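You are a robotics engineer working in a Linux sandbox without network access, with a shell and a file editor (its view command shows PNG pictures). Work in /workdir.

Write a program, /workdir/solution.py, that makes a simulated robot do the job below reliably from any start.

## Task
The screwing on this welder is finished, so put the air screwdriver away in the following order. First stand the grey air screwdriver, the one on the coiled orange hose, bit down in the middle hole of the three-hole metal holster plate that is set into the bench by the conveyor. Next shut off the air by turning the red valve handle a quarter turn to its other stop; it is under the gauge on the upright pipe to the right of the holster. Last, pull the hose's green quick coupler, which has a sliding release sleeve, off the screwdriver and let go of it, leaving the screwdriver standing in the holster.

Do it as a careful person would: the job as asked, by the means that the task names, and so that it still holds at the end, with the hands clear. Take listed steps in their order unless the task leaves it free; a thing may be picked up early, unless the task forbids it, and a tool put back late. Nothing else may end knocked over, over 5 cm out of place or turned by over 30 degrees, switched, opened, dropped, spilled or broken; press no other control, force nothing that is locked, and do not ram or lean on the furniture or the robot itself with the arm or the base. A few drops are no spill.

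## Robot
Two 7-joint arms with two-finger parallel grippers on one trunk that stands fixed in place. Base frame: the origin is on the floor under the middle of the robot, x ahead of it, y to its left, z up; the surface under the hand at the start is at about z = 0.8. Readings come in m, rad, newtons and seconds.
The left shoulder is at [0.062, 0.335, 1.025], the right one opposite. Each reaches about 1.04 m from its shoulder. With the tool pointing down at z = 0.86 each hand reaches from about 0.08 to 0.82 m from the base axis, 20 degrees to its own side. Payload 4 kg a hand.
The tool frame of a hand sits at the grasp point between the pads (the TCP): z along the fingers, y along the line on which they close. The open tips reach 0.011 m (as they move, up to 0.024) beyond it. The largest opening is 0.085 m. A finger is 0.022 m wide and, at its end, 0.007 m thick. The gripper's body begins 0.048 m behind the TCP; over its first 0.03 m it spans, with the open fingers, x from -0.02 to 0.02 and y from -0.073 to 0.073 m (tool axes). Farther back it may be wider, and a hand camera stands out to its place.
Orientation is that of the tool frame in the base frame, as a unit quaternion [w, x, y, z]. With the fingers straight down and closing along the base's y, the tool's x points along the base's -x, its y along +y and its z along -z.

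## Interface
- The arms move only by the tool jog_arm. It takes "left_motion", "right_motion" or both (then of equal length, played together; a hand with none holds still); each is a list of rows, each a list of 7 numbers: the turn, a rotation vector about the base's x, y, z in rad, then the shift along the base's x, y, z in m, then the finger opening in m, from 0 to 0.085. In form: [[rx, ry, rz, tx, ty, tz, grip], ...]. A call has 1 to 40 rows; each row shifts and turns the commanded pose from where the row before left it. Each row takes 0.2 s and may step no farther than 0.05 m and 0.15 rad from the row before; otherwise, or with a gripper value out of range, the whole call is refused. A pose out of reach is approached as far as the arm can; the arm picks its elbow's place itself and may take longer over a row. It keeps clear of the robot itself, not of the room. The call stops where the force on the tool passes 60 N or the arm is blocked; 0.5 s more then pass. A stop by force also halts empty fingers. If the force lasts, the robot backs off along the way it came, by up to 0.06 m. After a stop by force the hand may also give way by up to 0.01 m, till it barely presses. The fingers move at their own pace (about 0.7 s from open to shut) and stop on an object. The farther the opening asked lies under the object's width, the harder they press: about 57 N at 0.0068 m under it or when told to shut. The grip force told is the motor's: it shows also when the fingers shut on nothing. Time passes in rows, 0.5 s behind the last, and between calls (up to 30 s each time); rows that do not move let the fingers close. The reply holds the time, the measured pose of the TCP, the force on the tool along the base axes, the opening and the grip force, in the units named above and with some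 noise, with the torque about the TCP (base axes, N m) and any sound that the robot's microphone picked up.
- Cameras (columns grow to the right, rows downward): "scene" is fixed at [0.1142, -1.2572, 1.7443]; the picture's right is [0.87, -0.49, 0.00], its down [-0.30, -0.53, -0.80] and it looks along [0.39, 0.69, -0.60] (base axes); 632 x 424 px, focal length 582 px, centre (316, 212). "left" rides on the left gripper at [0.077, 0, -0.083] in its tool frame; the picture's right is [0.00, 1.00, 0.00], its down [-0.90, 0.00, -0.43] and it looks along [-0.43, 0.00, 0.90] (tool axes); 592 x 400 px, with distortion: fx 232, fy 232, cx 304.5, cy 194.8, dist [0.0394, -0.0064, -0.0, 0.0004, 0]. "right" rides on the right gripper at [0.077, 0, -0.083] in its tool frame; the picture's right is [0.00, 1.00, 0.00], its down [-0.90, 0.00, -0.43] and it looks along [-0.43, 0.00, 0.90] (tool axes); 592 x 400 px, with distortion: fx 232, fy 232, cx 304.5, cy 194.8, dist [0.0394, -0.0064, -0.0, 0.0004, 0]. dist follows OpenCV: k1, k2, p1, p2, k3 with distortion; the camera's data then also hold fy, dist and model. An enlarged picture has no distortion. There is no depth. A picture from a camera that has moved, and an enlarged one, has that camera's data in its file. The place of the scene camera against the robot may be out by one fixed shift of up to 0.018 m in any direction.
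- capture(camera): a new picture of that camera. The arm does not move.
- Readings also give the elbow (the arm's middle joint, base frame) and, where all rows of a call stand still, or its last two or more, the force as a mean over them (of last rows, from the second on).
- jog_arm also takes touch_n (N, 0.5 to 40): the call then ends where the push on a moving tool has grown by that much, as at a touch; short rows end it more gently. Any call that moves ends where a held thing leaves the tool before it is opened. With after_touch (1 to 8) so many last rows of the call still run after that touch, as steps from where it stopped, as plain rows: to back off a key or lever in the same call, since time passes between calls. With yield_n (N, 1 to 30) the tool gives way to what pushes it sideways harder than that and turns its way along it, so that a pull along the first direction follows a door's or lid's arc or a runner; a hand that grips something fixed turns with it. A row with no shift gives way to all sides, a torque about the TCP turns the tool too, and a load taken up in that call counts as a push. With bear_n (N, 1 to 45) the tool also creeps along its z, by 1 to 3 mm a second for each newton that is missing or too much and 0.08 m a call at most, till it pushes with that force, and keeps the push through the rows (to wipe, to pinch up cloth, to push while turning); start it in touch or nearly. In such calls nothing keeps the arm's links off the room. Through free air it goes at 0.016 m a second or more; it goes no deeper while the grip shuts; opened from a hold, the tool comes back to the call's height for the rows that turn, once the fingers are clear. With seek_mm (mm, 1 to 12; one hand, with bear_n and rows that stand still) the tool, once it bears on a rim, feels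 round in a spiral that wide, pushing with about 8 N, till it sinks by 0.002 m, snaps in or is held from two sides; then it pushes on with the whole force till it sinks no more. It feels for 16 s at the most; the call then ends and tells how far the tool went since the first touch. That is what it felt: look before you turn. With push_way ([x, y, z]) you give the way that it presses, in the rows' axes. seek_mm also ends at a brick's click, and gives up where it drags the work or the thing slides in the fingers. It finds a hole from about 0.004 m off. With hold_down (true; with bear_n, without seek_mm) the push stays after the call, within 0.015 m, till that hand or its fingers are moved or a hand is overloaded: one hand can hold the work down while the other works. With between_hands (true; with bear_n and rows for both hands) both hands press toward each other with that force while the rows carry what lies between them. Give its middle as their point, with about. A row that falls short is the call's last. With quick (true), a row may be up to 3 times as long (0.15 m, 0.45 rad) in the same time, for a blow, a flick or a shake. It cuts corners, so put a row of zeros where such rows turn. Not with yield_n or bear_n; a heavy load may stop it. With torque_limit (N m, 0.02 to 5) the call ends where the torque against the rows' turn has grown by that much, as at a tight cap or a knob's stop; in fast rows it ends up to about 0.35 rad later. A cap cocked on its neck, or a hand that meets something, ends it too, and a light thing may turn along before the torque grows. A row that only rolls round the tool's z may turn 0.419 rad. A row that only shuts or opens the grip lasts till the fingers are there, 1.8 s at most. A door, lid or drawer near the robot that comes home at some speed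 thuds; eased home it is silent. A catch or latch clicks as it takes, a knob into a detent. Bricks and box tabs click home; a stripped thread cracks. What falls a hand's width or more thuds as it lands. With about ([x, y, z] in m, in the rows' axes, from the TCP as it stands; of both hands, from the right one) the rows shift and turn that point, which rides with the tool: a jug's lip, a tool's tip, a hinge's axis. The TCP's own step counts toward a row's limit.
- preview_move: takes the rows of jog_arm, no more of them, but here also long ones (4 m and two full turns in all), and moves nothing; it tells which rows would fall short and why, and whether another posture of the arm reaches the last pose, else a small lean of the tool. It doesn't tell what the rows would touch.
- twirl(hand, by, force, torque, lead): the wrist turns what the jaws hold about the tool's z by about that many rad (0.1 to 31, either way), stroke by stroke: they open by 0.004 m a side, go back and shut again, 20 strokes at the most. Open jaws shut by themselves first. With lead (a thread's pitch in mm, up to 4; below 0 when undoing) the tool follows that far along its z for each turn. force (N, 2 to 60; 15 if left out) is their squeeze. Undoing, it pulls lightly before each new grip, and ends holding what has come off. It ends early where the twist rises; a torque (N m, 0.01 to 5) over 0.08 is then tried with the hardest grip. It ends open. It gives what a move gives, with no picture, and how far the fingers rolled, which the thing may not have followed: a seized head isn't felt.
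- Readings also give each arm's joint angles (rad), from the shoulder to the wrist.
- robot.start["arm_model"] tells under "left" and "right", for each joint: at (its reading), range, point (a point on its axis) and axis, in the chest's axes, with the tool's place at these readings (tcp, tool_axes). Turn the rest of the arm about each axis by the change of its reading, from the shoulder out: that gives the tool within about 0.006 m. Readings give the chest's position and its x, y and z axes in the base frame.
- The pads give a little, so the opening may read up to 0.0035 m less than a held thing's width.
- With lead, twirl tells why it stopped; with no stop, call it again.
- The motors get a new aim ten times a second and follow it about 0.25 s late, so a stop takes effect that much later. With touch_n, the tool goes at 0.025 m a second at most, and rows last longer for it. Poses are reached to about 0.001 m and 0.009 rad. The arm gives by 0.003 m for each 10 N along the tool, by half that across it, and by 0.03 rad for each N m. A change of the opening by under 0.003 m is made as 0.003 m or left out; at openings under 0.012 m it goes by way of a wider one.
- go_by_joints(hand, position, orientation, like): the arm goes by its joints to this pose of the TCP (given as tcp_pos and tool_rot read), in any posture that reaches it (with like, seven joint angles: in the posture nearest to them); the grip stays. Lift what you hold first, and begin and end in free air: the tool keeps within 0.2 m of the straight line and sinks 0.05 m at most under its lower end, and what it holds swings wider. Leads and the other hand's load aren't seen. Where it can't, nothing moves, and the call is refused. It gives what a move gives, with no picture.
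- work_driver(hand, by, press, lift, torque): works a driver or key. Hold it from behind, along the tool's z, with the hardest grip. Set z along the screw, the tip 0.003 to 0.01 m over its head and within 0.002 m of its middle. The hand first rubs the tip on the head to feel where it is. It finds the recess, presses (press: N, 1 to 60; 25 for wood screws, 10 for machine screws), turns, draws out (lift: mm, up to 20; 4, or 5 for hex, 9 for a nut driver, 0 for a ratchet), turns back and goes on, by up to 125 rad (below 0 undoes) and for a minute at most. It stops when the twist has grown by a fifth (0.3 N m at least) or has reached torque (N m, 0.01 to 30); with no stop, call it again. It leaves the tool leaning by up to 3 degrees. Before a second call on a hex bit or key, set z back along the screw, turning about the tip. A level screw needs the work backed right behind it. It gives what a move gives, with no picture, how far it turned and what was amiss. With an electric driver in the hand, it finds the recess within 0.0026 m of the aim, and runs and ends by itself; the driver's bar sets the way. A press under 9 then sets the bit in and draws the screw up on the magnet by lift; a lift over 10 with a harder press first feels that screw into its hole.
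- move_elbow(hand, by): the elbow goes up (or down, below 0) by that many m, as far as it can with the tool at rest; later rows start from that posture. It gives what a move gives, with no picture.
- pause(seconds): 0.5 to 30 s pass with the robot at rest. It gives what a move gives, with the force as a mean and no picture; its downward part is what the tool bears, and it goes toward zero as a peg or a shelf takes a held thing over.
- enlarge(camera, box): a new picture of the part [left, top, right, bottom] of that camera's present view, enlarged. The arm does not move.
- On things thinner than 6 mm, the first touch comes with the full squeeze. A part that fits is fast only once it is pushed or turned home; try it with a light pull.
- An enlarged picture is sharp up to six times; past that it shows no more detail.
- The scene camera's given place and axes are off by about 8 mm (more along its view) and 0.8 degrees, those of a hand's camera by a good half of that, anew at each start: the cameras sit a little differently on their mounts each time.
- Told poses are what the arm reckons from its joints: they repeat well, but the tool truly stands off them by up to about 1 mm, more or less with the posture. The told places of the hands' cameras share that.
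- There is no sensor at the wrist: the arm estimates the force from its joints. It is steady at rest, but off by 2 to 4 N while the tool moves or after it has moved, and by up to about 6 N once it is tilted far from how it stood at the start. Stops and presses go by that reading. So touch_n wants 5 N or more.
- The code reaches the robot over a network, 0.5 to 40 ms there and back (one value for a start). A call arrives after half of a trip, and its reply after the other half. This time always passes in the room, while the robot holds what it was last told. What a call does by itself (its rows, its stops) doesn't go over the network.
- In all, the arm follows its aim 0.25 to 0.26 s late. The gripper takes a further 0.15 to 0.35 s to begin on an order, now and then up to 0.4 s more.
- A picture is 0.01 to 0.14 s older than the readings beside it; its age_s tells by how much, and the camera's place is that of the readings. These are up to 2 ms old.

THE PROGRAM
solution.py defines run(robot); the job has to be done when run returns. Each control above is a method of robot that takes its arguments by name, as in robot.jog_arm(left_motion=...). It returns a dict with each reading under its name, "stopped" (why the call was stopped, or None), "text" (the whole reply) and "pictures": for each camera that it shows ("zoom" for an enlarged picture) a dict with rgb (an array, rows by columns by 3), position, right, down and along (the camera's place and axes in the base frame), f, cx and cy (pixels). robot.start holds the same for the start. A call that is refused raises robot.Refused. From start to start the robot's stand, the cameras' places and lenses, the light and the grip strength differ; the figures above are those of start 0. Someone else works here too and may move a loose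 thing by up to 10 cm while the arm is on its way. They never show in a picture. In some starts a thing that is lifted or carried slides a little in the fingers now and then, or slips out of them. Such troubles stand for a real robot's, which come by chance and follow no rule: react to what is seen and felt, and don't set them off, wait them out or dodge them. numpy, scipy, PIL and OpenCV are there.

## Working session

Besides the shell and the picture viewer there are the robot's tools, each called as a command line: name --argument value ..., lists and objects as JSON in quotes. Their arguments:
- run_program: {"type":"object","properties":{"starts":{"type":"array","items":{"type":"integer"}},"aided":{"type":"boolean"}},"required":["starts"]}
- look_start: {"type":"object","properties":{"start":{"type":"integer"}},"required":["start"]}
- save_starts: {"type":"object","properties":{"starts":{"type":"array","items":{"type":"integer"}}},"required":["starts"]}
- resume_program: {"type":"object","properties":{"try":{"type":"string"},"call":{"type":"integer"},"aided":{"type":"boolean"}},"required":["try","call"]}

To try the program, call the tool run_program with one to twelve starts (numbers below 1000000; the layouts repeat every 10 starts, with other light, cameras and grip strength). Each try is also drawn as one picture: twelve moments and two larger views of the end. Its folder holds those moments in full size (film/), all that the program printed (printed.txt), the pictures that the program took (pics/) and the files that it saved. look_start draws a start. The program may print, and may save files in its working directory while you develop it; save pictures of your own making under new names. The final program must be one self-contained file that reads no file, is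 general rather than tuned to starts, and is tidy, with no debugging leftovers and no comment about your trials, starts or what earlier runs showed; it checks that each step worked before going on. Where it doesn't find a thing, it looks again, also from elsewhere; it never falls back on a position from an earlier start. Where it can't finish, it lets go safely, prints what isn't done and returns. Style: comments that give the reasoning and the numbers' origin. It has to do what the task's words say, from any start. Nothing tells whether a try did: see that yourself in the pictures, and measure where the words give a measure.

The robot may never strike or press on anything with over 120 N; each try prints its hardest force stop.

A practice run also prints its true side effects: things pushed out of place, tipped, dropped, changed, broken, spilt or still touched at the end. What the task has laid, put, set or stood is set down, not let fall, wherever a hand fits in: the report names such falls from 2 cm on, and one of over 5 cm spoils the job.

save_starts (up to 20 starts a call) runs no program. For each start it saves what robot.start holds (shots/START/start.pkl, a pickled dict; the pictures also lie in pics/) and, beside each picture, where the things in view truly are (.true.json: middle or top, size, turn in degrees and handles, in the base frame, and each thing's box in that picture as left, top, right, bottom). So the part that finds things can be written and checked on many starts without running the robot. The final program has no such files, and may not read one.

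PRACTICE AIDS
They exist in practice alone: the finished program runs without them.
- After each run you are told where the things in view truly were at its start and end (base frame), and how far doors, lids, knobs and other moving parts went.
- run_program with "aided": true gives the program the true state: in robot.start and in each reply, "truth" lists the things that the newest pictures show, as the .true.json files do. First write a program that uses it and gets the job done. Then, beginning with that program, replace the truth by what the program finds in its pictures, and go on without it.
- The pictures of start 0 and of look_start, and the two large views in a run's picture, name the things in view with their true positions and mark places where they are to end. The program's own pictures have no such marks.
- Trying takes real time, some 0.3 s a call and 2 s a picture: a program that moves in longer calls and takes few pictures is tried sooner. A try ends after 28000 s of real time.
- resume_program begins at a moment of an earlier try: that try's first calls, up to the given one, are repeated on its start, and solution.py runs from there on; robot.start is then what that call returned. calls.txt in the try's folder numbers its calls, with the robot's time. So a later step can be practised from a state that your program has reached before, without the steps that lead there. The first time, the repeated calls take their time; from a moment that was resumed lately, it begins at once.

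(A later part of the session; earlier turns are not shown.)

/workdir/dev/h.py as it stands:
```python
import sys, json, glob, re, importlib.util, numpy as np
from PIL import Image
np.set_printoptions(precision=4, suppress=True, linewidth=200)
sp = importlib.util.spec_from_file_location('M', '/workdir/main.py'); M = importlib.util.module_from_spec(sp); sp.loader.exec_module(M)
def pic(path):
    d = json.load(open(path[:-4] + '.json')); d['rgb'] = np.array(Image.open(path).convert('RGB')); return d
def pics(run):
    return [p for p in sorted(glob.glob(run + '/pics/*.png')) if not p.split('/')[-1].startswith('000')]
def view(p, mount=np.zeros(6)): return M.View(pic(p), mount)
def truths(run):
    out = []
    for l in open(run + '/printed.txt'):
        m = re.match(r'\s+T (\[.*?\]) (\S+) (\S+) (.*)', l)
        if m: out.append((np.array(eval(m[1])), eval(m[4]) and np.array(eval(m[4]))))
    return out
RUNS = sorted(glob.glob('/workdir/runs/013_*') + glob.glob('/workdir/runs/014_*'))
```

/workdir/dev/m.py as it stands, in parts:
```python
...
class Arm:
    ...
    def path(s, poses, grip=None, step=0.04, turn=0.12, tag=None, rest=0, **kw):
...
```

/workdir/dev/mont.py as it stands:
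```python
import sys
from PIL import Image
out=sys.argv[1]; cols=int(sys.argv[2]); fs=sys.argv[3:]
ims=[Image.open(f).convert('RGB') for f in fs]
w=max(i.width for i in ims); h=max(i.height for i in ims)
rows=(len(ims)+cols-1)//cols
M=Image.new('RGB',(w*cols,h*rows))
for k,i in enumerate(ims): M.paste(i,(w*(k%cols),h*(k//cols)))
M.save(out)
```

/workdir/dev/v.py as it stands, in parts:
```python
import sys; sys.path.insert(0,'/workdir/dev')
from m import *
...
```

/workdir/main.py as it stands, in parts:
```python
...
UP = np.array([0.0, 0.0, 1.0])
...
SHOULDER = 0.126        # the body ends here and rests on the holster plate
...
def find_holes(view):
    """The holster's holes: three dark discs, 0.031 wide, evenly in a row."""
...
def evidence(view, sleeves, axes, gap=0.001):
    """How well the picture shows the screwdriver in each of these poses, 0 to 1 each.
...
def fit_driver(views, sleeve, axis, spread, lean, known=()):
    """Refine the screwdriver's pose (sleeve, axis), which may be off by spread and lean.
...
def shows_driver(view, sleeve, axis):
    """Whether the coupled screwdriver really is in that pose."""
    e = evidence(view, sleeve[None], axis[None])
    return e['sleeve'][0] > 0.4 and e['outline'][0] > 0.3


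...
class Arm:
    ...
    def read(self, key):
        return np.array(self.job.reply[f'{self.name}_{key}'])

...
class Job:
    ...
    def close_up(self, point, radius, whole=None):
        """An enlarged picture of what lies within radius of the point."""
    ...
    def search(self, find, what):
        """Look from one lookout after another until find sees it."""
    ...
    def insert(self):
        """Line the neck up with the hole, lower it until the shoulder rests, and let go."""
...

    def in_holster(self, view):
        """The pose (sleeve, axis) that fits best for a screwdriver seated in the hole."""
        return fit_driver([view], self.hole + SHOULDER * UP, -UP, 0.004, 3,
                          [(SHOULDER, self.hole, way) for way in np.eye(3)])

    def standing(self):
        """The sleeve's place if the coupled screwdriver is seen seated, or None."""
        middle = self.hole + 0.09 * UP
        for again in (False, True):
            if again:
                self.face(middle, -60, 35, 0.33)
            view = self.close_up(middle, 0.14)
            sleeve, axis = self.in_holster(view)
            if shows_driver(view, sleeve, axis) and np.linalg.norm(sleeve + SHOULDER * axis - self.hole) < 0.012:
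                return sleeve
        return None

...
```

```bash
cd /workdir; sed -E "s/holster_driver\///; s/_[pi]\///; s/'//g; s/ +/ /g; s/array//g; s/\|j.*\|e [^[]*//" runs/020_start19/printed.txt | sed -n '/Done: finding/,/Done: standing/p' | grep -vE "go_to_rest|search|face|fit_dr|spot" | cut -c1-130 | uniq
```

```text
Done: finding the holster and the valve.
 T [0.74, -0.081, 0.819] 23.0 90 None
23 pick_up r 0.7233 -0.1382 0.9287 |F 0 -1 1 |w 0.0545 
 T [0.74, -0.081, 0.819] 23.0 90 [0.78, -0.163, 0.818]
26 pick_up r 0.7429 -0.1007 0.8893 |F 1 -1 -1 |w 0.0545 
27 pick_up r 0.7497 -0.0961 0.8298 |F 1 0 1 |w 0.0545 
 T [0.74, -0.081, 0.819] 23.0 90 [0.78, -0.163, 0.818]
29 pick_up/set_grip r 0.7496 -0.0961 0.8305 |F 1 0 3 |w 0.0360 
30 pick_up r 0.7400 -0.1004 0.8808 |F 0 0 -8 |w 0.0360 
31 let_go r 0.7632 -0.1324 0.8691 |F -0 -2 -7 |w 0.0360 
32 let_go r 0.7680 -0.1289 0.8307 |F 1 -1 -5 |w 0.0360 [stopped in row 5 (right hand): the force on the tool changed by as much as
33 let_go/set_grip r 0.7679 -0.1299 0.8294 |F 1 -0 0 |w 0.0559 
34 let_go r 0.7550 -0.1376 0.9290 |F 1 -2 -1 |w 0.0559 
 T [0.757, -0.114, 0.819] 23.0 90 None
43 pick_up r 0.7548 -0.2066 0.9233 |F 1 -2 1 |w 0.0540 
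 T [0.757, -0.114, 0.819] 23.0 90 [0.797, -0.196, 0.818]
46 pick_up r 0.7698 -0.1561 0.8856 |F 0 -1 1 |w 0.0540 
47 pick_up r 0.7683 -0.1331 0.8300 |F 1 -1 1 |w 0.0540 
 T [0.757, -0.114, 0.819] 23.0 90 [0.797, -0.196, 0.818]
49 pick_up/set_grip r 0.7681 -0.1331 0.8300 |F 1 -0 1 |w 0.0353 
50 pick_up r 0.7580 -0.1383 0.8796 |F 1 -2 -6 |w 0.0353 
51 carry r 0.6211 -0.3820 1.0278 |F -2 3 -7 |w 0.0353 
52 let_go r 0.7008 -0.2801 0.8726 |F -0 -1 -6 |w 0.0353 
53 let_go r 0.7702 -0.1464 0.8649 |F -0 -3 -7 |w 0.0353 
54 let_go r 0.7693 -0.1359 0.8396 |F 1 -2 -4 |w 0.0353 [stopped in row 5 (right hand): the force on the tool changed by as much as
55 let_go/set_grip r 0.7693 -0.1373 0.8395 |F 2 -2 0 |w 0.0569 
56 let_go r 0.7691 -0.1668 0.9118 |F 1 -2 1 |w 0.0569 [right hand out of reach, approached as far as the arm can: row 3 (row 3: jo
 T [0.757, -0.111, 0.819] 23.0 90 None
65 pick_up r 0.7568 -0.2049 0.9248 |F 1 -0 0 |w 0.0545 
 T [0.757, -0.111, 0.819] 23.0 90 [0.798, -0.193, 0.818]
68 pick_up r 0.7702 -0.1544 0.8866 |F 1 -1 0 |w 0.0545 
69 pick_up r 0.7697 -0.1315 0.8301 |F 0 -3 1 |w 0.0545 
 T [0.757, -0.111, 0.819] 23.0 90 [0.798, -0.193, 0.818]
71 pick_up/set_grip r 0.7701 -0.1318 0.8313 |F -2 -2 0 |w 0.0353 
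72 pick_up r 0.7595 -0.1380 0.8800 |F 0 -2 -6 |w 0.0353 
73 carry r 0.6223 -0.3825 1.0272 |F -1 2 -8 |w 0.0353 
 T [0.623, -0.397, 0.998] 94.0 1 [0.628, -0.399, 1.089]
76 insert r 0.6203 -0.3816 1.0041 |F -0 2 -7 |w 0.0353 
 T [0.621, -0.397, 0.976] 95.0 1 [0.625, -0.395, 1.067]
79 insert r 0.6201 -0.3807 1.0038 |F -0 2 -7 |w 0.0353 
80 insert r 0.6207 -0.3809 0.8991 |F -1 2 -5 |w 0.0353 [stopped in row 13 (right hand): the force on the tool changed by as much a
81 insert r 0.6199 -0.3784 0.8640 |F -0 2 -3 |w 0.0353 [the right tool went since the first touch: [-0.0005, 0.0024, -0.0354], sto
82 insert/set_grip r 0.6199 -0.3785 0.8640 |F -0 2 -0 |w 0.0595 
83 insert r 0.5868 -0.2852 0.8933 |F -2 2 -1 |w 0.0595 
 T [0.621, -0.393, 0.835] 61.0 0 [0.625, -0.395, 0.926]
Done: standing the screwdriver in the holster.
```

```bash
cd /workdir; cat > /tmp/c.py <<'EOF'
import sys; sys.path.insert(0, '/workdir/dev')
from h import *
ims = []
for run in sorted(glob.glob('/workdir/runs/01[3-7]_*') + glob.glob('/workdir/runs/020_*')):
    txt = open(run + '/printed.txt').read().replace('array', '')
    if 'Done: pulling' not in txt: continue
    c = eval(re.search(r'> calibrate (.*)', txt)[1]); mount = np.r_[np.array(c[0]) / 1000, np.radians(c[1])]; hole = np.array(c[2])
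    Z = [p for p in pics(run) if 'zoom' in p]
    out = []
    for z in (Z[-1], Z[2], Z[3]):
        v = view(z, mount)
        s, a = M.fit_driver([v], hole + M.SHOULDER * M.UP, -M.UP, 0.004, 3, [(M.SHOULDER, hole, w) for w in np.eye(3)])
        e = M.evidence(v, s[None], a[None]); e0 = M.evidence(v, (hole + M.SHOULDER * M.UP)[None], -M.UP[None], 0.003)
        out.append('b%.2f tilt%2.0f off%2.0f fixed b%.2f holes %d' % (e['body'][0], np.degrees(np.arccos(-a[2])), 1000*np.linalg.norm(s + M.SHOULDER * a - hole), e0['body'][0], M.find_holes(v) is not None))
    pull = [float(l.split('|F')[1].split()[2]) for l in txt.split('\n') if 'uncouple/pull r' in l]
    print(run[-11:], ' | '.join(out), pull[:-1])
    ims.append(Z[-1])
open('/tmp/l.txt', 'w').write(' '.join(ims[:6]))
EOF
python /tmp/c.py && python dev/mont.py /tmp/a.png 3 $(cat /tmp/l.txt)
```

```text
/013_start8 b0.63 tilt 1 off 1 fixed b0.68 holes 0 | b0.21 tilt 7 off 4 fixed b0.42 holes 1 | b0.24 tilt 8 off 2 fixed b0.33 holes 1 [-11.0, -22.0, -24.0, -2.0]
014_start10 b0.61 tilt 6 off 2 fixed b0.67 holes 0 | b0.19 tilt 6 off 4 fixed b0.42 holes 1 | b0.20 tilt 3 off 2 fixed b0.32 holes 1 [-8.0, -18.0, -2.0]
014_start11 b0.39 tilt 9 off 3 fixed b0.62 holes 0 | b0.21 tilt 6 off 3 fixed b0.43 holes 1 | b0.25 tilt16 off 1 fixed b0.32 holes 0 [-14.0, -24.0, -2.0]
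014_start12 b0.64 tilt10 off 1 fixed b0.70 holes 0 | b0.20 tilt 6 off 3 fixed b0.42 holes 1 | b0.23 tilt16 off 4 fixed b0.40 holes 1 [-9.0, -16.0, -23.0, -28.0, -30.0, -1.0]
014_start13 b0.59 tilt 8 off 1 fixed b0.67 holes 0 | b0.26 tilt 7 off 3 fixed b0.38 holes 1 | b0.22 tilt10 off 4 fixed b0.34 holes 1 [-11.0, -20.0, -1.0]
014_start14 b0.63 tilt 2 off 1 fixed b0.67 holes 0 | b0.27 tilt 8 off 3 fixed b0.40 holes 1 | b0.27 tilt17 off 4 fixed b0.36 holes 1 [-13.0, -24.0, -28.0, -3.0]
/014_start9 b0.39 tilt 9 off 2 fixed b0.64 holes 0 | b0.32 tilt 9 off 3 fixed b0.39 holes 1 | b0.24 tilt13 off 3 fixed b0.32 holes 0 [-6.0, -14.0, -21.0, 1.0]
/015_start0 b0.56 tilt14 off 1 fixed b0.68 holes 0 | b0.24 tilt 8 off 3 fixed b0.39 holes 1 | b0.21 tilt10 off 3 fixed b0.34 holes 1 []
/015_start1 b0.60 tilt 5 off 1 fixed b0.67 holes 0 | b0.27 tilt 9 off 3 fixed b0.40 holes 1 | b0.23 tilt 8 off 2 fixed b0.35 holes 1 []
015_start10 b0.37 tilt 9 off 3 fixed b0.67 holes 0 | b0.28 tilt 9 off 4 fixed b0.42 holes 1 | b0.23 tilt 8 off 3 fixed b0.31 holes 1 []
015_start13 b0.39 tilt 9 off 3 fixed b0.67 holes 0 | b0.25 tilt 8 off 3 fixed b0.40 holes 1 | b0.20 tilt10 off 3 fixed b0.34 holes 1 []
015_start17 b0.64 tilt 1 off 3 fixed b0.69 holes 0 | b0.29 tilt10 off 3 fixed b0.43 holes 1 | b0.24 tilt 8 off 4 fixed b0.33 holes 1 []
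/015_start8 b0.64 tilt 2 off 0 fixed b0.68 holes 0 | b0.27 tilt 8 off 3 fixed b0.42 holes 1 | b0.21 tilt10 off 3 fixed b0.34 holes 1 []
/016_start0 b0.63 tilt 0 off 2 fixed b0.68 holes 0 | b0.27 tilt 8 off 3 fixed b0.38 holes 1 | b0.21 tilt10 off 3 fixed b0.34 holes 1 []
016_start10 b0.58 tilt 5 off 2 fixed b0.68 holes 0 | b0.28 tilt 9 off 4 fixed b0.42 holes 1 | b0.23 tilt 8 off 3 fixed b0.31 holes 1 []
/016_start3 b0.67 tilt 1 off 1 fixed b0.69 holes 0 | b0.30 tilt 8 off 3 fixed b0.40 holes 1 | b0.22 tilt16 off 4 fixed b0.31 holes 1 []
/017_start3 b0.63 tilt 3 off 1 fixed b0.69 holes 0 | b0.27 tilt 8 off 3 fixed b0.40 holes 1 | b0.22 tilt13 off 4 fixed b0.32 holes 1 []
020_start19 b0.39 tilt10 off 4 fixed b0.63 holes 0 | b0.26 tilt 8 off 3 fixed b0.41 holes 1 | b0.24 tilt16 off 4 fixed b0.37 holes 1 [-8.0, -17.0, -24.0, 0.0]
```

```bash
cd /workdir; for r in 014_start12 014_start14; do sed -E "s/'//g; s/ +/ /g; s/array//g" runs/$r/printed.txt | grep -E "hold_body|pull|release_body l|grip_sleeve" | cut -c1-140 | sed -n '3,18p'; done; for r in runs/015* runs/016_start{0,10,3} runs/017_start3; do echo $r $(grep "uncouple/pull" $r/printed.txt | sed -E 's/.*\|F \S+ \S+ (\S+).*/\1/' | tr '\n' ' '); done
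```

```text
72 uncouple/grip_sleeve r 0.6211 -0.4392 0.9370 |F -0 0 1 |w 0.0619 |j -0.2 0.4 -0.1 1.9 0.5 0.2 -0.6 
73 uncouple/grip_sleeve/set_grip r 0.6207 -0.4397 0.9374 |F -1 -2 0 |w 0.0252 |j -0.2 0.4 -0.1 1.9 0.5 0.2 -0.6 
74 uncouple/grip_sleeve r 0.6195 -0.4445 0.9390 |F 1 -1 2 |w 0.0252 |j -1.1 0.7 -1.0 1.8 0.5 0.5 0.3 
75 uncouple/hold_body/by_joints l 0.5359 -0.1416 1.0542 |F -0 -1 2 |w 0.0851 |j 0.5 0.5 0.0 1.9 1.2 -0.8 -0.7 
76 uncouple/hold_body l 0.5964 -0.3466 0.8808 |F -2 -1 2 |w 0.0563 |j 0.7 1.2 -0.0 1.3 0.9 -0.7 -0.5 
77 uncouple/hold_body l 0.6218 -0.4302 0.8570 |F -3 -1 2 |w 0.0563 |j 0.8 1.4 -0.0 0.8 1.1 -0.5 -0.8 
78 uncouple/hold_body/set_grip l 0.6226 -0.4296 0.8568 |F -2 -2 2 |w 0.0360 |j 0.8 1.4 -0.0 0.8 1.1 -0.5 -0.8 
79 uncouple/hold_body l 0.6226 -0.4297 0.8567 |F -6 6 14 |w 0.0360 |j 0.8 1.4 -0.1 0.8 1.1 -0.5 -0.8 
80 uncouple/pull r 0.6189 -0.4460 0.9402 |F 4 -3 -9 |w 0.0252 |j -1.1 0.7 -1.0 1.8 0.5 0.5 0.3 
81 uncouple/pull r 0.6181 -0.4470 0.9429 |F 4 -3 -16 |w 0.0252 |j -1.1 0.7 -1.0 1.8 0.5 0.5 0.3 
82 uncouple/pull r 0.6173 -0.4476 0.9474 |F 7 -3 -23 |w 0.0252 |j -1.1 0.7 -1.0 1.8 0.5 0.5 0.3 
83 uncouple/pull r 0.6170 -0.4476 0.9530 |F 9 -5 -28 |w 0.0252 |j -1.1 0.7 -1.1 1.7 0.5 0.5 0.3 
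84 uncouple/pull r 0.6171 -0.4480 0.9596 |F 8 -6 -30 |w 0.0252 |j -1.1 0.7 -1.1 1.7 0.5 0.6 0.3 
85 uncouple/pull r 0.6196 -0.4441 0.9857 |F -1 0 -1 |w 0.0252 |j -1.1 0.7 -1.1 1.7 0.4 0.6 0.3 [heard: pop]
86 uncouple/pull r 0.6395 -0.4440 0.9990 |F -1 0 -2 |w 0.0252 |j -1.1 0.7 -1.1 1.6 0.4 0.7 0.3 
87 uncouple/release_body l 0.6229 -0.4317 0.8545 |F -2 -2 5 |w 0.0360 |j 0.8 1.4 -0.1 0.8 1.0 -0.6 -0.8 
72 uncouple/grip_sleeve r 0.6136 -0.3924 0.9364 |F -0 2 -1 |w 0.0623 |j -0.3 0.4 -0.3 2.0 1.0 0.3 -1.1 
73 uncouple/grip_sleeve/set_grip r 0.6143 -0.3925 0.9351 |F -0 -1 -1 |w 0.0245 |j -0.3 0.4 -0.3 2.0 1.0 0.3 -1.1 
74 uncouple/grip_sleeve r 0.6150 -0.3997 0.9356 |F -2 1 -0 |w 0.0245 |j -1.0 0.8 -1.2 1.8 0.8 0.5 -0.0 
75 uncouple/hold_body/by_joints l 0.5316 -0.0960 1.0508 |F 1 2 -1 |w 0.0853 |j 0.3 0.5 -0.1 1.9 1.2 -0.8 -0.7 
76 uncouple/hold_body l 0.5931 -0.3016 0.8785 |F -1 2 -2 |w 0.0565 |j 0.6 1.1 -0.1 1.4 0.9 -0.8 -0.4 
77 uncouple/hold_body l 0.6186 -0.3852 0.8550 |F 0 4 -2 |w 0.0565 |j 0.7 1.3 -0.1 1.0 1.0 -0.6 -0.6 
78 uncouple/hold_body/set_grip l 0.6213 -0.3834 0.8554 |F 3 4 -2 |w 0.0356 |j 0.7 1.3 -0.1 1.0 1.0 -0.6 -0.6 
79 uncouple/hold_body l 0.6214 -0.3843 0.8551 |F -1 9 10 |w 0.0353 |j 0.7 1.3 -0.1 1.0 1.0 -0.6 -0.6 
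80 uncouple/pull r 0.6144 -0.4006 0.9384 |F 0 -2 -13 |w 0.0245 |j -1.0 0.8 -1.2 1.8 0.8 0.5 -0.0 
81 uncouple/pull r 0.6134 -0.4006 0.9401 |F 2 -1 -24 |w 0.0245 |j -1.1 0.8 -1.2 1.8 0.8 0.5 -0.0 
82 uncouple/pull r 0.6127 -0.4014 0.9452 |F 2 -2 -28 |w 0.0245 |j -1.1 0.8 -1.2 1.8 0.8 0.5 -0.0 
83 uncouple/pull r 0.6154 -0.3985 0.9689 |F -0 2 -3 |w 0.0245 |j -1.1 0.7 -1.2 1.8 0.8 0.6 0.0 [heard: pop]
84 uncouple/pull r 0.6344 -0.3985 0.9969 |F -2 1 -3 |w 0.0245 |j -1.1 0.7 -1.3 1.7 0.7 0.7 0.0 
85 uncouple/release_body l 0.6217 -0.3855 0.8541 |F -2 3 -1 |w 0.0353 |j 0.7 1.3 -0.1 1.0 1.0 -0.6 -0.6 
87 uncouple/release_body l 0.5905 -0.2830 0.8802 |F -1 2 -3 |w 0.0565 |j 0.6 1.1 -0.1 1.4 0.9 -0.8 -0.4 
88 uncouple/release_body l 0.5107 -0.0322 1.0794 |F 0 2 -4 |w 0.0565 |j 0.3 0.2 -0.2 2.1 1.0 -0.5 -0.7 
runs/015_start0 -11 -21 -3 -2
runs/015_start1 -12 -23 -0 -2
runs/015_start10 -12 -21 -2 -2
runs/015_start13 -13 -1 -3
runs/015_start17 -12 -21 -25 -27 1 -1
runs/015_start8 -11 -19 -25 -1 -2
runs/016_start0 -11 -18 -1 -1
runs/016_start10 -10 -18 -2 -1
runs/016_start3 -10 -19 -0 -2
runs/017_start3 -8 -16 -21 -0 -1
```

```bash
cd /workdir; python - <<'EOF'
s = open('main.py').read()
def swap(a, b, new):
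    global s
    i = s.index(a); j = s.index(b, i)
    s = s[:i] + new + s[j:]
swap("    def in_holster(self, view):", "    def standing(self):", "")
s = s.replace('''            sleeve, axis = self.in_holster(view)
            if shows_driver(view, sleeve, axis) and''', '''            sleeve, axis = fit_driver([view], self.hole + SHOULDER * UP, -UP, 0.004, 3,
                                      [(SHOULDER, self.hole, way) for way in np.eye(3)])
            if shows_driver(view, sleeve, axis) and''')
s = s.replace('''            view = self.close_up(middle, 0.14)
            sleeve, axis = self.in_holster(view)
            e = evidence(view, sleeve[None], axis[None])
            if e['body'][0] > 0.3 and e['sleeve'][0] < 0.3:
''', '''            e = evidence(self.close_up(middle, 0.14), (self.hole + SHOULDER * UP)[None], -UP[None], 0.003)
            # The body's outline scores about 0.65, the rail and rollers behind it 0.4.
            if e['body'][0] > 0.52 and e['sleeve'][0] < 0.3:
''')
open('main.py', 'w').write(s)
EOF
python -m pyflakes main.py 2>&1 | head; awk 'length > 105 {print FILENAME": "FNR": "length}' main.py; sed -n '/^    # ---- Step 1/,/^    def in_hand/p' main.py; cat main.py dev/hook.py > solution.py
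```

```text
python3.13: No module named pyflakes
main.py: 280: 111
main.py: 364: 109
main.py: 479: 106
main.py: 519: 106
main.py: 570: 110
main.py: 598: 106
main.py: 644: 113
main.py: 666: 106
main.py: 814: 106
    # ---- Step 1: the screwdriver goes into the holster

    def holster_driver(self):
        for _ in range(6):      # it may be moved before the grip, or slip out after it
            if self.pick_up() and self.carry() and self.insert() and self.standing() is not None:
                return
            self.let_go()
        raise Unfinished('the screwdriver would not go into the holster')

    def pick_up(self):
        arm = self.right
        (sleeve, axis), view = self.search(spot_driver, 'the screwdriver')
        middle = sleeve + GRIP_AT * axis
        views = [self.close_up(middle, 0.2, view)]
        self.face(middle, azimuth(middle - RIGHT_SHOULDER) - 25, 65, 0.37)
        views.append(self.close_up(middle, 0.2))
        found = refit_driver(views, sleeve, axis, 0.008, 4)
        if found is None:
            return False
        self.bed = self.bed or found
        sleeve, axis = found
        middle = sleeve + GRIP_AT * axis
        # If its hose end points away from the robot, only an unslanted hand may reach it.
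        slants = [s for s in (AT_HOLSTER[1], 0) if reaches(middle, from_above(middle, axis, s)[0])]
        if not slants:
            raise Unfinished('the screwdriver lies out of reach')
        self.slant = slants[0]

        # The fingers open only 0.009 a side, and come in from the side of the hose and
        # of the robot: the welder's foot is right beside the screwdriver. It is looked
        # at twice more on the way in, since someone may have moved it meanwhile.
        rot, inward = from_above(middle, axis, self.slant)
        arm.through(pinching(middle + 0.03 * (inward - axis), rot, 0.10), grip=0.054)
        found = refit_driver([self.close_up(sleeve + 0.05 * axis, 0.16)], sleeve, axis, 0.004, 2)
        if found is None:
            return False
        sleeve, axis = found
        middle = sleeve + GRIP_AT * axis
        rot, inward = from_above(middle, axis, self.slant)
        arm.through(pinching(middle, rot, 0.06))
        arm.through(pinching(middle, rot), step=0.01, touch_n=10)
        if (np.linalg.norm(arm.pos - pinching(middle, rot)[0]) > 0.008
                or refit_driver([self.picture()], sleeve, axis, 0.004, 2) is None):
            return False
        arm.set_grip(0)
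        if not arm.holds(BODY_WIDTH):
            return False
        # If it leans, its bit may be in a hole and is first drawn out lengthwise.
        drawn = middle + 0.12 * min(axis[2], 0) * axis
        return arm.through(pinching(drawn, rot), pinching(drawn + 0.05 * UP + 0.012 * inward, rot), step=0.01)

    def way_to_hole(self):
        """The poses in which it is carried: level, 30 degrees steep, upright over the hole.

        It goes low and along the conveyor's rail, so the bit passes behind the parts
        tray, not over it. It is tipped up only once its weight is over the bench:
        upright, it could fall between the rollers.
        """
        for tip, rot in (([0.06, 0.29, 0.06], aim(-85, 110)), ([0.035, 0.17, 0.06], aim(-90, 80)),
                         ([0, 0, 0.05], aim(*AT_HOLSTER))):
            yield pinching(self.hole + tip - (TIP - GRIP_AT) * held_axis(rot), rot)

    def carry(self):
        """An unslanted hand would meet the bench at the holster, so that grip only serves
        to put the screwdriver back where it can be taken properly."""
        return self.slant > 0 and self.right.through(*self.way_to_hole(), step=0.025, turn=0.08)

    def in_hand(self):
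```

run_program --starts '[101,102,103,104,105,106,107,108,109,110,111,112]'

```text
start 101: the program ran to its end; ended at 192 s after 90 calls; force stops 0; side effects: none; picture: runs/021_start101/film.png
truly, at the start (base frame, m): air screwdriver middle [0.74, -0.081, 0.819], turned 23.0 degrees; driver holster top [0.62, -0.395, 0.755], turned -90.0 degrees; red air valve middle [0.586, -0.603, 0.94], turned to 90.0 degrees (shut 0.0, open 90.0); green quick coupler middle [0.788, -0.18, 0.818], turned 23.0 degrees; first spare panel arc force wire connector middle [0.278, -0.535, 1.054], turned -136.0 degrees; first spare panel meter twisted wires middle [0.29, -0.61, 1.044]; first spare panel meter wire connector middle [0.367, -0.687, 1.06], turned 164.0 degrees; first spare panel arc force twisted wires middle [0.265, -0.549, 1.018]; first spare panel lamp wire connector middle [0.26, -0.488, 1.009], turned -117.0 degrees; first spare panel lamp twisted wires middle [0.257, -0.522, 1.002]; first spare panel current twisted wires middle [0.231, -0.566, 1.015]; first spare panel arc force knob middle [0.264, -0.582, 0.96], turned to 0.0 degrees (shut -135.0, open 135.0); gauge needle middle [0.588, -0.644, 1.079], turned to 162.0 degrees (shut 0.0, open 163.0); first spare panel current knob middle [0.197, -0.582, 0.96], turned to 0.0 degrees (shut -135.0, open 135.0); bare chassis middle [0.428, -0.66, 0.91], turned -90.0 degrees; front panel middle [0.23, -0.562, 0.905], turned -90.0 degrees
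truly, at the end (base frame, m): air screwdriver middle [0.621, -0.397, 0.835], turned 113.0 degrees; driver holster top [0.62, -0.395, 0.755], turned -90.0 degrees; red air valve middle [0.586, -0.65, 0.987], turned to -0.0 degrees (shut 0.0, open 90.0); green quick coupler middle [0.768, -0.136, 0.813], turned -17.0 degrees; first spare panel arc force wire connector middle [0.278, -0.535, 1.054], turned -136.0 degrees; first spare panel lamp twisted wires middle [0.257, -0.522, 1.002]; first spare panel arc force twisted wires middle [0.265, -0.549, 1.018]; first spare panel meter twisted wires middle [0.29, -0.61, 1.044]; bare chassis fan rotor middle [0.434, -0.526, 0.923], turned to -0.0 degrees (shut 0.0, open 360.0); first spare panel current twisted wires middle [0.231, -0.566, 1.015]; gauge needle middle [0.588, -0.654, 1.092], turned to -0.0 degrees (shut 0.0, open 163.0); first spare panel meter wire connector middle [0.367, -0.687, 1.06], turned 164.0 degrees; first spare panel arc force knob middle [0.264, -0.582, 0.96], turned to 0.0 degrees (shut -135.0, open 135.0); driver direction switch middle [0.615, -0.371, 0.89], turned to 0.0 degrees (shut 0.0, open 90.0); sleeved lead connector middle [0.611, 0.289, 0.803], turned 163.0 degrees; hex bolt middle [0.56, 0.425, 0.808], turned -74.0 degrees
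truly, parts that move: red air valve turns from 0 (shut) to 90 (open) degrees: 90 at the start, -0 to 90 on the way, -0 at the end; first spare panel arc force knob turns from -135 (shut) to 135 (open) degrees: 0 at the start, 0 to 0 on the way, 0 at the end; gauge needle turns from 0 (shut) to 163 (open) degrees: 162 at the start, -0 to 162 on the way, -0 at the end; first spare panel current knob turns from -135 (shut) to 135 (open) degrees: 0 at the start, 0 to 0 on the way, 0 at the end; bare chassis fan rotor turns from 0 (shut) to 360 (open) degrees: -0 at the start, -0 to -0 on the way, -0 at the end; bare chassis breaker toggle turns from -25 (shut) to 25 (open) degrees: -25 at the start, -25 to -25 on the way, -25 at the end; right pallet stop turns from 0 (shut) to 175 (open) degrees: -0 at the start, -0 to -0 on the way, -0 at the end; driver direction switch turns from 0 (shut) to 90 (open) degrees: 0 at the start, 0 to 0 on the way, 0 at the end

start 102: the program ran to its end; ended at 190 s after 93 calls; force stops 0; side effects: none; picture: runs/021_start102/film.png
truly, at the start (base frame, m): air screwdriver middle [0.74, -0.131, 0.819], turned 23.0 degrees; red air valve middle [0.586, -0.653, 0.94], turned to 90.0 degrees (shut 0.0, open 90.0); green quick coupler middle [0.787, -0.23, 0.818], turned 23.0 degrees; first spare panel arc force wire connector middle [0.277, -0.585, 1.054], turned -136.0 degrees; first spare panel lamp wire connector middle [0.26, -0.538, 1.009], turned -117.0 degrees; first spare panel arc force twisted wires middle [0.265, -0.6, 1.018]; first spare panel lamp twisted wires middle [0.257, -0.572, 1.002]; first spare panel meter twisted wires middle [0.29, -0.66, 1.044]; first spare panel current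 twisted wires middle [0.231, -0.616, 1.015]; first spare panel current wire connector middle [0.227, -0.652, 1.022], turned -109.0 degrees; first spare panel meter wire connector middle [0.367, -0.737, 1.06], turned 164.0 degrees; first spare panel arc force knob middle [0.264, -0.632, 0.96], turned to 0.0 degrees (shut -135.0, open 135.0); first spare panel current knob middle [0.197, -0.632, 0.96], turned to 0.0 degrees (shut -135.0, open 135.0); bare chassis fan rotor middle [0.434, -0.576, 0.923], turned to -0.0 degrees (shut 0.0, open 360.0); front panel middle [0.23, -0.612, 0.905], turned -90.0 degrees; brass nut middle [0.54, 0.38, 0.807], turned -80.0 degrees
truly, at the end (base frame, m): air screwdriver middle [0.622, -0.446, 0.835], turned 105.0 degrees; driver holster top [0.62, -0.445, 0.755], turned -90.0 degrees; red air valve middle [0.586, -0.7, 0.987], turned to -0.0 degrees (shut 0.0, open 90.0); green quick coupler middle [0.768, -0.186, 0.813], turned -17.0 degrees; first spare panel arc force wire connector middle [0.277, -0.585, 1.054], turned -136.0 degrees; first spare panel lamp wire connector middle [0.26, -0.538, 1.009], turned -117.0 degrees; first spare panel lamp twisted wires middle [0.257, -0.572, 1.002]; first spare panel arc force twisted wires middle [0.265, -0.6, 1.018]; bare chassis fan rotor middle [0.434, -0.576, 0.923], turned to -0.0 degrees (shut 0.0, open 360.0); first spare panel meter twisted wires middle [0.29, -0.66, 1.044]; brass nut middle [0.54, 0.38, 0.807], turned -80.0 degrees; hex bolt middle [0.56, 0.375, 0.808], turned -74.0 degrees; first spare panel current twisted wires middle [0.231, -0.616, 1.015]; hex bolt middle [0.545, 0.395, 0.808], turned -109.0 degrees; red bolt tray middle [0.569, 0.388, 0.811], turned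 -91.0 degrees; hex bolt middle [0.58, 0.396, 0.808], turned 155.0 degrees
truly, parts that move: red air valve turns from 0 (shut) to 90 (open) degrees: 90 at the start, -0 to 90 on the way, -0 at the end; first spare panel arc force knob turns from -135 (shut) to 135 (open) degrees: 0 at the start, 0 to 0 on the way, 0 at the end; first spare panel current knob turns from -135 (shut) to 135 (open) degrees: 0 at the start, 0 to 0 on the way, 0 at the end; bare chassis fan rotor turns from 0 (shut) to 360 (open) degrees: -0 at the start, -0 to -0 on the way, -0 at the end; gauge needle turns from 0 (shut) to 163 (open) degrees: 162 at the start, -0 to 162 on the way, -0 at the end; bare chassis breaker toggle turns from -25 (shut) to 25 (open) degrees: -25 at the start, -25 to -25 on the way, -25 at the end; right pallet stop turns from 0 (shut) to 175 (open) degrees: -0 at the start, -0 to -0 on the way, -0 at the end; coupler sleeve slides from 0 (shut) to 4 (open) mm: -0 at the start, -0 to 4 on the way, -0 at the end

start 103: the program ran to its end; ended at 193 s after 95 calls; force stops 0; side effects: none; picture: runs/021_start103/film.png
truly, at the start (base frame, m): air screwdriver middle [0.74, -0.181, 0.819], turned 23.0 degrees; red air valve middle [0.586, -0.703, 0.94], turned to 90.0 degrees (shut 0.0, open 90.0); green quick coupler middle [0.787, -0.28, 0.818], turned 23.0 degrees; first spare panel lamp wire connector middle [0.26, -0.588, 1.009], turned -117.0 degrees; first spare panel lamp twisted wires middle [0.257, -0.622, 1.002]; first spare panel arc force twisted wires middle [0.265, -0.65, 1.018]; first spare panel current twisted wires middle [0.231, -0.666, 1.015]; first spare panel meter twisted wires middle [0.29, -0.71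, 1.044]; bare chassis fan rotor middle [0.434, -0.626, 0.923], turned to -0.0 degrees (shut 0.0, open 360.0); first spare panel arc force knob middle [0.264, -0.682, 0.96], turned to 0.0 degrees (shut -135.0, open 135.0); first spare panel current knob middle [0.197, -0.682, 0.96], turned to 0.0 degrees (shut -135.0, open 135.0)
truly, at the end (base frame, m): air screwdriver middle [0.621, -0.497, 0.835], turned 101.0 degrees; driver holster top [0.62, -0.495, 0.755], turned -90.0 degrees; red air valve middle [0.586, -0.75, 0.987], turned to -0.0 degrees (shut 0.0, open 90.0); green quick coupler middle [0.765, -0.233, 0.813], turned -18.0 degrees; brass nut middle [0.54, 0.33, 0.807], turned -80.0 degrees; hex bolt middle [0.545, 0.345, 0.808], turned -109.0 degrees; hex bolt middle [0.56, 0.325, 0.808], turned -74.0 degrees; red bolt tray middle [0.569, 0.338, 0.811], turned -91.0 degrees; hex bolt middle [0.58, 0.346, 0.808], turned 155.0 degrees; brass nut middle [0.569, 0.353, 0.807], turned 172.0 degrees; hex bolt middle [0.595, 0.335, 0.808], turned 149.0 degrees; first spare panel lamp twisted wires middle [0.257, -0.622, 1.002]; first spare panel arc force twisted wires middle [0.265, -0.65, 1.018]; spade terminal middle [0.607, 0.263, 0.803], turned 135.0 degrees; driver direction switch middle [0.62, -0.47, 0.89], turned to 0.0 degrees (shut 0.0, open 90.0); bare chassis fan rotor middle [0.434, -0.626, 0.923], turned to -0.0 degrees (shut 0.0, open 360.0)
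truly, parts that move: red air valve turns from 0 (shut) to 90 (open) degrees: 90 at the start, -0 to 90 on the way, -0 at the end; bare chassis fan rotor turns from 0 (shut) to 360 (open) degrees: -0 at the start, -0 to -0 on the way, -0 at the end; first spare panel arc force knob turns from -135 (shut) to 135 (open) degrees: 0 at the start, 0 to 0 on the way, 0 at the end; first spare panel current knob turns from -135 (shut) to 135 (open) degrees: 0 at the start, 0 to 0 on the way, 0 at the end; bare chassis breaker toggle turns from -25 (shut) to 25 (open) degrees: -25 at the start, -25 to -25 on the way, -25 at the end; right pallet stop turns from 0 (shut) to 175 (open) degrees: -0 at the start, -0 to -0 on the way, -0 at the end; driver direction switch turns from 0 (shut) to 90 (open) degrees: 0 at the start, 0 to 0 on the way, 0 at the end; coupler sleeve slides from 0 (shut) to 4 (open) mm: -0 at the start, -0 to 4 on the way, -0 at the end

start 104: the program ran to its end; ended at 180 s after 95 calls; force stops 0; side effects: none; picture: runs/021_start104/film.png
truly, at the start (base frame, m): air screwdriver middle [0.74, -0.081, 0.819], turned 23.0 degrees; driver holster top [0.62, -0.395, 0.755], turned -90.0 degrees; red air valve middle [0.586, -0.603, 0.94], turned to 90.0 degrees (shut 0.0, open 90.0); green quick coupler middle [0.787, -0.18, 0.818], turned 23.0 degrees; first spare panel arc force wire connector middle [0.277, -0.535, 1.054], turned -136.0 degrees; first spare panel lamp wire connector middle [0.26, -0.488, 1.009], turned -117.0 degrees; first spare panel lamp twisted wires middle [0.257, -0.522, 1.002]; first spare panel arc force twisted wires middle [0.265, -0.55, 1.018]; first spare panel meter twisted wires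 middle [0.29, -0.61, 1.044]; first spare panel current twisted wires middle [0.231, -0.566, 1.015]; first spare panel current wire connector middle [0.227, -0.602, 1.022], turned -109.0 degrees; bare chassis fan rotor middle [0.434, -0.526, 0.923], turned to -0.0 degrees (shut 0.0, open 360.0); first spare panel arc force knob middle [0.264, -0.582, 0.96], turned to 0.0 degrees (shut -135.0, open 135.0); first spare panel current knob middle [0.197, -0.582, 0.96], turned to 0.0 degrees (shut -135.0, open 135.0); brass nut middle [0.54, 0.43, 0.807], turned -80.0 degrees; hex bolt middle [0.545, 0.445, 0.808], turned -109.0 degrees
truly, at the end (base frame, m): air screwdriver middle [0.621, -0.396, 0.835], turned 93.0 degrees; driver holster top [0.62, -0.395, 0.755], turned -90.0 degrees; red air valve middle [0.586, -0.65, 0.987], turned to -0.0 degrees (shut 0.0, open 90.0); green quick coupler middle [0.765, -0.126, 0.813], turned -20.0 degrees; first spare panel arc force wire connector middle [0.277, -0.535, 1.054], turned -136.0 degrees; first spare panel lamp wire connector middle [0.26, -0.488, 1.009], turned -117.0 degrees; first spare panel lamp twisted wires middle [0.257, -0.522, 1.002]; first spare panel arc force twisted wires middle [0.265, -0.55, 1.018]; first spare panel meter twisted wires middle [0.29, -0.61, 1.044]; bare chassis fan rotor middle [0.434, -0.526, 0.923], turned to -0.0 degrees (shut 0.0, open 360.0); first spare panel current twisted wires middle [0.231, -0.566, 1.015]; gauge needle middle [0.587, -0.654, 1.092], turned to -0.0 degrees (shut 0.0, open 163.0); first spare panel current wire connector middle [0.227, -0.602, 1.022], turned -109.0 degrees; first spare panel meter wire connector middle [0.367, -0.687, 1.06], turned 164.0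 degrees; first spare panel arc force knob middle [0.264, -0.582, 0.96], turned to 0.0 degrees (shut -135.0, open 135.0); driver direction switch middle [0.624, -0.369, 0.89], turned to 0.0 degrees (shut 0.0, open 90.0)
truly, parts that move: red air valve turns from 0 (shut) to 90 (open) degrees: 90 at the start, 0 to 90 on the way, -0 at the end; bare chassis fan rotor turns from 0 (shut) to 360 (open) degrees: -0 at the start, -0 to -0 on the way, -0 at the end; first spare panel arc force knob turns from -135 (shut) to 135 (open) degrees: 0 at the start, 0 to 0 on the way, 0 at the end; first spare panel current knob turns from -135 (shut) to 135 (open) degrees: 0 at the start, 0 to 0 on the way, 0 at the end; bare chassis breaker toggle turns from -25 (shut) to 25 (open) degrees: -25 at the start, -25 to -25 on the way, -25 at the end; gauge needle turns from 0 (shut) to 163 (open) degrees: 162 at the start, -0 to 162 on the way, -0 at the end; right pallet stop turns from 0 (shut) to 175 (open) degrees: -0 at the start, -0 to -0 on the way, -0 at the end; driver direction switch turns from 0 (shut) to 90 (open) degrees: 0 at the start, 0 to 0 on the way, 0 at the end

start 105: the program ran to its end; ended at 192 s after 98 calls; force stops 0; side effects: none; picture: runs/021_start105/film.png
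truly, at the start (base frame, m): air screwdriver middle [0.74, -0.131, 0.819], turned 23.0 degrees; driver holster top [0.62, -0.445, 0.755], turned -90.0 degrees; red air valve middle [0.586, -0.653, 0.94], turned to 90.0 degrees (shut 0.0, open 90.0); green quick coupler middle [0.788, -0.23, 0.818], turned 23.0 degrees; first spare panel arc force wire connector middle [0.278, -0.585, 1.054], turned -136.0 degrees; first spare panel lamp wire connector middle [0.26, -0.538, 1.009], turned -117.0 degrees; first spare panel arc force twisted wires middle [0.265, -0.599, 1.018]; first spare panel lamp twisted wires middle [0.257, -0.572, 1.002]; first spare panel meter twisted wires middle [0.29, -0.66, 1.044]; first spare panel current twisted wires middle [0.231, -0.616, 1.015]; first spare panel current wire connector middle [0.227, -0.652, 1.022], turned -109.0 degrees; bare chassis fan rotor middle [0.434, -0.576, 0.923], turned to -0.0 degrees (shut 0.0, open 360.0); first spare panel arc force knob middle [0.264, -0.632, 0.96], turned to 0.0 degrees (shut -135.0, open 135.0); first spare panel meter wire connector middle [0.367, -0.737, 1.06], turned 164.0 degrees; first spare panel current knob middle [0.197, -0.632, 0.96], turned to 0.0 degrees (shut -135.0, open 135.0); front panel middle [0.23, -0.612, 0.905], turned -90.0 degrees
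truly, at the end (base frame, m): air screwdriver middle [0.621, -0.445, 0.835], turned 97.0 degrees; driver holster top [0.62, -0.445, 0.755], turned -90.0 degrees; red air valve middle [0.586, -0.7, 0.987], turned to -0.0 degrees (shut 0.0, open 90.0); green quick coupler middle [0.767, -0.178, 0.813], turned -20.0 degrees; first spare panel arc force wire connector middle [0.278, -0.585, 1.054], turned -136.0 degrees; first spare panel lamp wire connector middle [0.26, -0.538, 1.009], turned -117.0 degrees; first spare panel lamp twisted wires middle [0.257, -0.572, 1.002]; first spare panel arc force twisted wires middle [0.265, -0.599, 1.018]; bare chassis fan rotor middle [0.434, -0.576, 0.923], turned to -0.0 degrees (shut 0.0, open 360.0); first spare panel meter twisted wires middle [0.29, -0.66, 1.044]; brass nut middle [0.54, 0.38, 0.807], turned -80.0 degrees; hex bolt middle [0.56, 0.375, 0.808], turned -74.0 degrees; first spare panel current twisted wires middle [0.231, -0.616, 1.015]; hex bolt middle [0.545, 0.395, 0.808], turned -109.0 degrees; red bolt tray middle [0.569, 0.388, 0.811], turned -91.0 degrees; hex bolt middle [0.58, 0.396, 0.808], turned 155.0 degrees
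truly, parts that move: red air valve turns from 0 (shut) to 90 (open) degrees: 90 at the start, -0 to 90 on the way, -0 at the end; bare chassis fan rotor turns from 0 (shut) to 360 (open) degrees: -0 at the start, -0 to -0 on the way, -0 at the end; first spare panel arc force knob turns from -135 (shut) to 135 (open) degrees: 0 at the start, 0 to 0 on the way, 0 at the end; first spare panel current knob turns from -135 (shut) to 135 (open) degrees: 0 at the start, 0 to 0 on the way, 0 at the end; bare chassis breaker toggle turns from -25 (shut) to 25 (open) degrees: -25 at the start, -25 to -25 on the way, -25 at the end; right pallet stop turns from 0 (shut) to 175 (open) degrees: -0 at the start, -0 to -0 on the way, -0 at the end; coupler sleeve slides from 0 (shut) to 4 (open) mm: -0 at the start, -0 to 4 on the way, -0 at the end; driver direction switch turns from 0 (shut) to 90 (open) degrees: 0 at the start, 0 to 0 on the way, 0 at the end

start 106: the program ran to its end; ended at 244 s after 125 calls; force stops 0; side effects: none; picture: runs/021_start106/film.png
truly, at the start (base frame, m): air screwdriver middle [0.74, -0.181, 0.819], turned 23.0 degrees; red air valve middle [0.586, -0.703, 0.94], turned to 90.0 degrees (shut 0.0, open 90.0); green quick coupler middle [0.788, -0.28, 0.818], turned 23.0 degrees; first spare panel lamp wire connector middle [0.26, -0.588, 1.009], turned -117.0 degrees; first spare panel arc force wire connector middle [0.278, -0.635, 1.054], turned -136.0 degrees; first spare panel lamp twisted wires middle [0.257, -0.622, 1.002]; first spare panel arc force twisted wires middle [0.265, -0.649, 1.018]; first spare panel current twisted wires middle [0.231, -0.666, 1.015]; first spare panel meter twisted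 wires middle [0.29, -0.71, 1.044]; first spare panel current wire connector middle [0.227, -0.702, 1.022], turned -109.0 degrees; first spare panel arc force knob middle [0.264, -0.682, 0.96], turned to 0.0 degrees (shut -135.0, open 135.0); bare chassis fan rotor middle [0.434, -0.626, 0.923], turned to -0.0 degrees (shut 0.0, open 360.0); first spare panel current knob middle [0.197, -0.682, 0.96], turned to 0.0 degrees (shut -135.0, open 135.0); first spare panel meter wire connector middle [0.367, -0.787, 1.06], turned 164.0 degrees; front panel middle [0.23, -0.662, 0.905], turned -90.0 degrees; current knob middle [0.787, -0.146, 0.96], turned to 0.0 degrees (shut -135.0, open 135.0)
truly, at the end (base frame, m): air screwdriver middle [0.619, -0.498, 0.835], turned 114.0 degrees; driver holster top [0.62, -0.495, 0.755], turned -90.0 degrees; red air valve middle [0.586, -0.75, 0.987], turned to 0.0 degrees (shut 0.0, open 90.0); green quick coupler middle [0.764, -0.237, 0.813], turned -16.0 degrees; first spare panel lamp wire connector middle [0.26, -0.588, 1.009], turned -117.0 degrees; first spare panel arc force wire connector middle [0.278, -0.635, 1.054], turned -136.0 degrees; brass nut middle [0.54, 0.33, 0.807], turned -80.0 degrees; hex bolt middle [0.545, 0.345, 0.808], turned -109.0 degrees; hex bolt middle [0.56, 0.325, 0.808], turned -74.0 degrees; red bolt tray middle [0.569, 0.338, 0.811], turned -91.0 degrees; hex bolt middle [0.58, 0.346, 0.808], turned 155.0 degrees; brass nut middle [0.569, 0.353, 0.807], turned 172.0 degrees; hex bolt middle [0.595, 0.335, 0.808], turned 149.0 degrees; first spare panel lamp twisted wires middle [0.257, -0.622, 1.002]; first spare panel arc force twisted wires middle [0.265, -0.649, 1.018]; spade terminal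 middle [0.607, 0.263, 0.803], turned 135.0 degrees
truly, parts that move: red air valve turns from 0 (shut) to 90 (open) degrees: 90 at the start, -0 to 90 on the way, 0 at the end; first spare panel arc force knob turns from -135 (shut) to 135 (open) degrees: 0 at the start, 0 to 0 on the way, 0 at the end; bare chassis fan rotor turns from 0 (shut) to 360 (open) degrees: -0 at the start, -0 to -0 on the way, -0 at the end; first spare panel current knob turns from -135 (shut) to 135 (open) degrees: 0 at the start, 0 to 0 on the way, 0 at the end; current knob turns from -135 (shut) to 135 (open) degrees: 0 at the start, 0 to 0 on the way, -0 at the end; bare chassis breaker toggle turns from -25 (shut) to 25 (open) degrees: -25 at the start, -25 to -25 on the way, -25 at the end; right pallet stop turns from 0 (shut) to 175 (open) degrees: -0 at the start, -0 to -0 on the way, -0 at the end; coupler sleeve slides from 0 (shut) to 4 (open) mm: -0 at the start, -0 to 4 on the way, -0 at the end

start 107: the program ran to its end; ended at 189 s after 98 calls; force stops 0; side effects: none; picture: runs/021_start107/film.png
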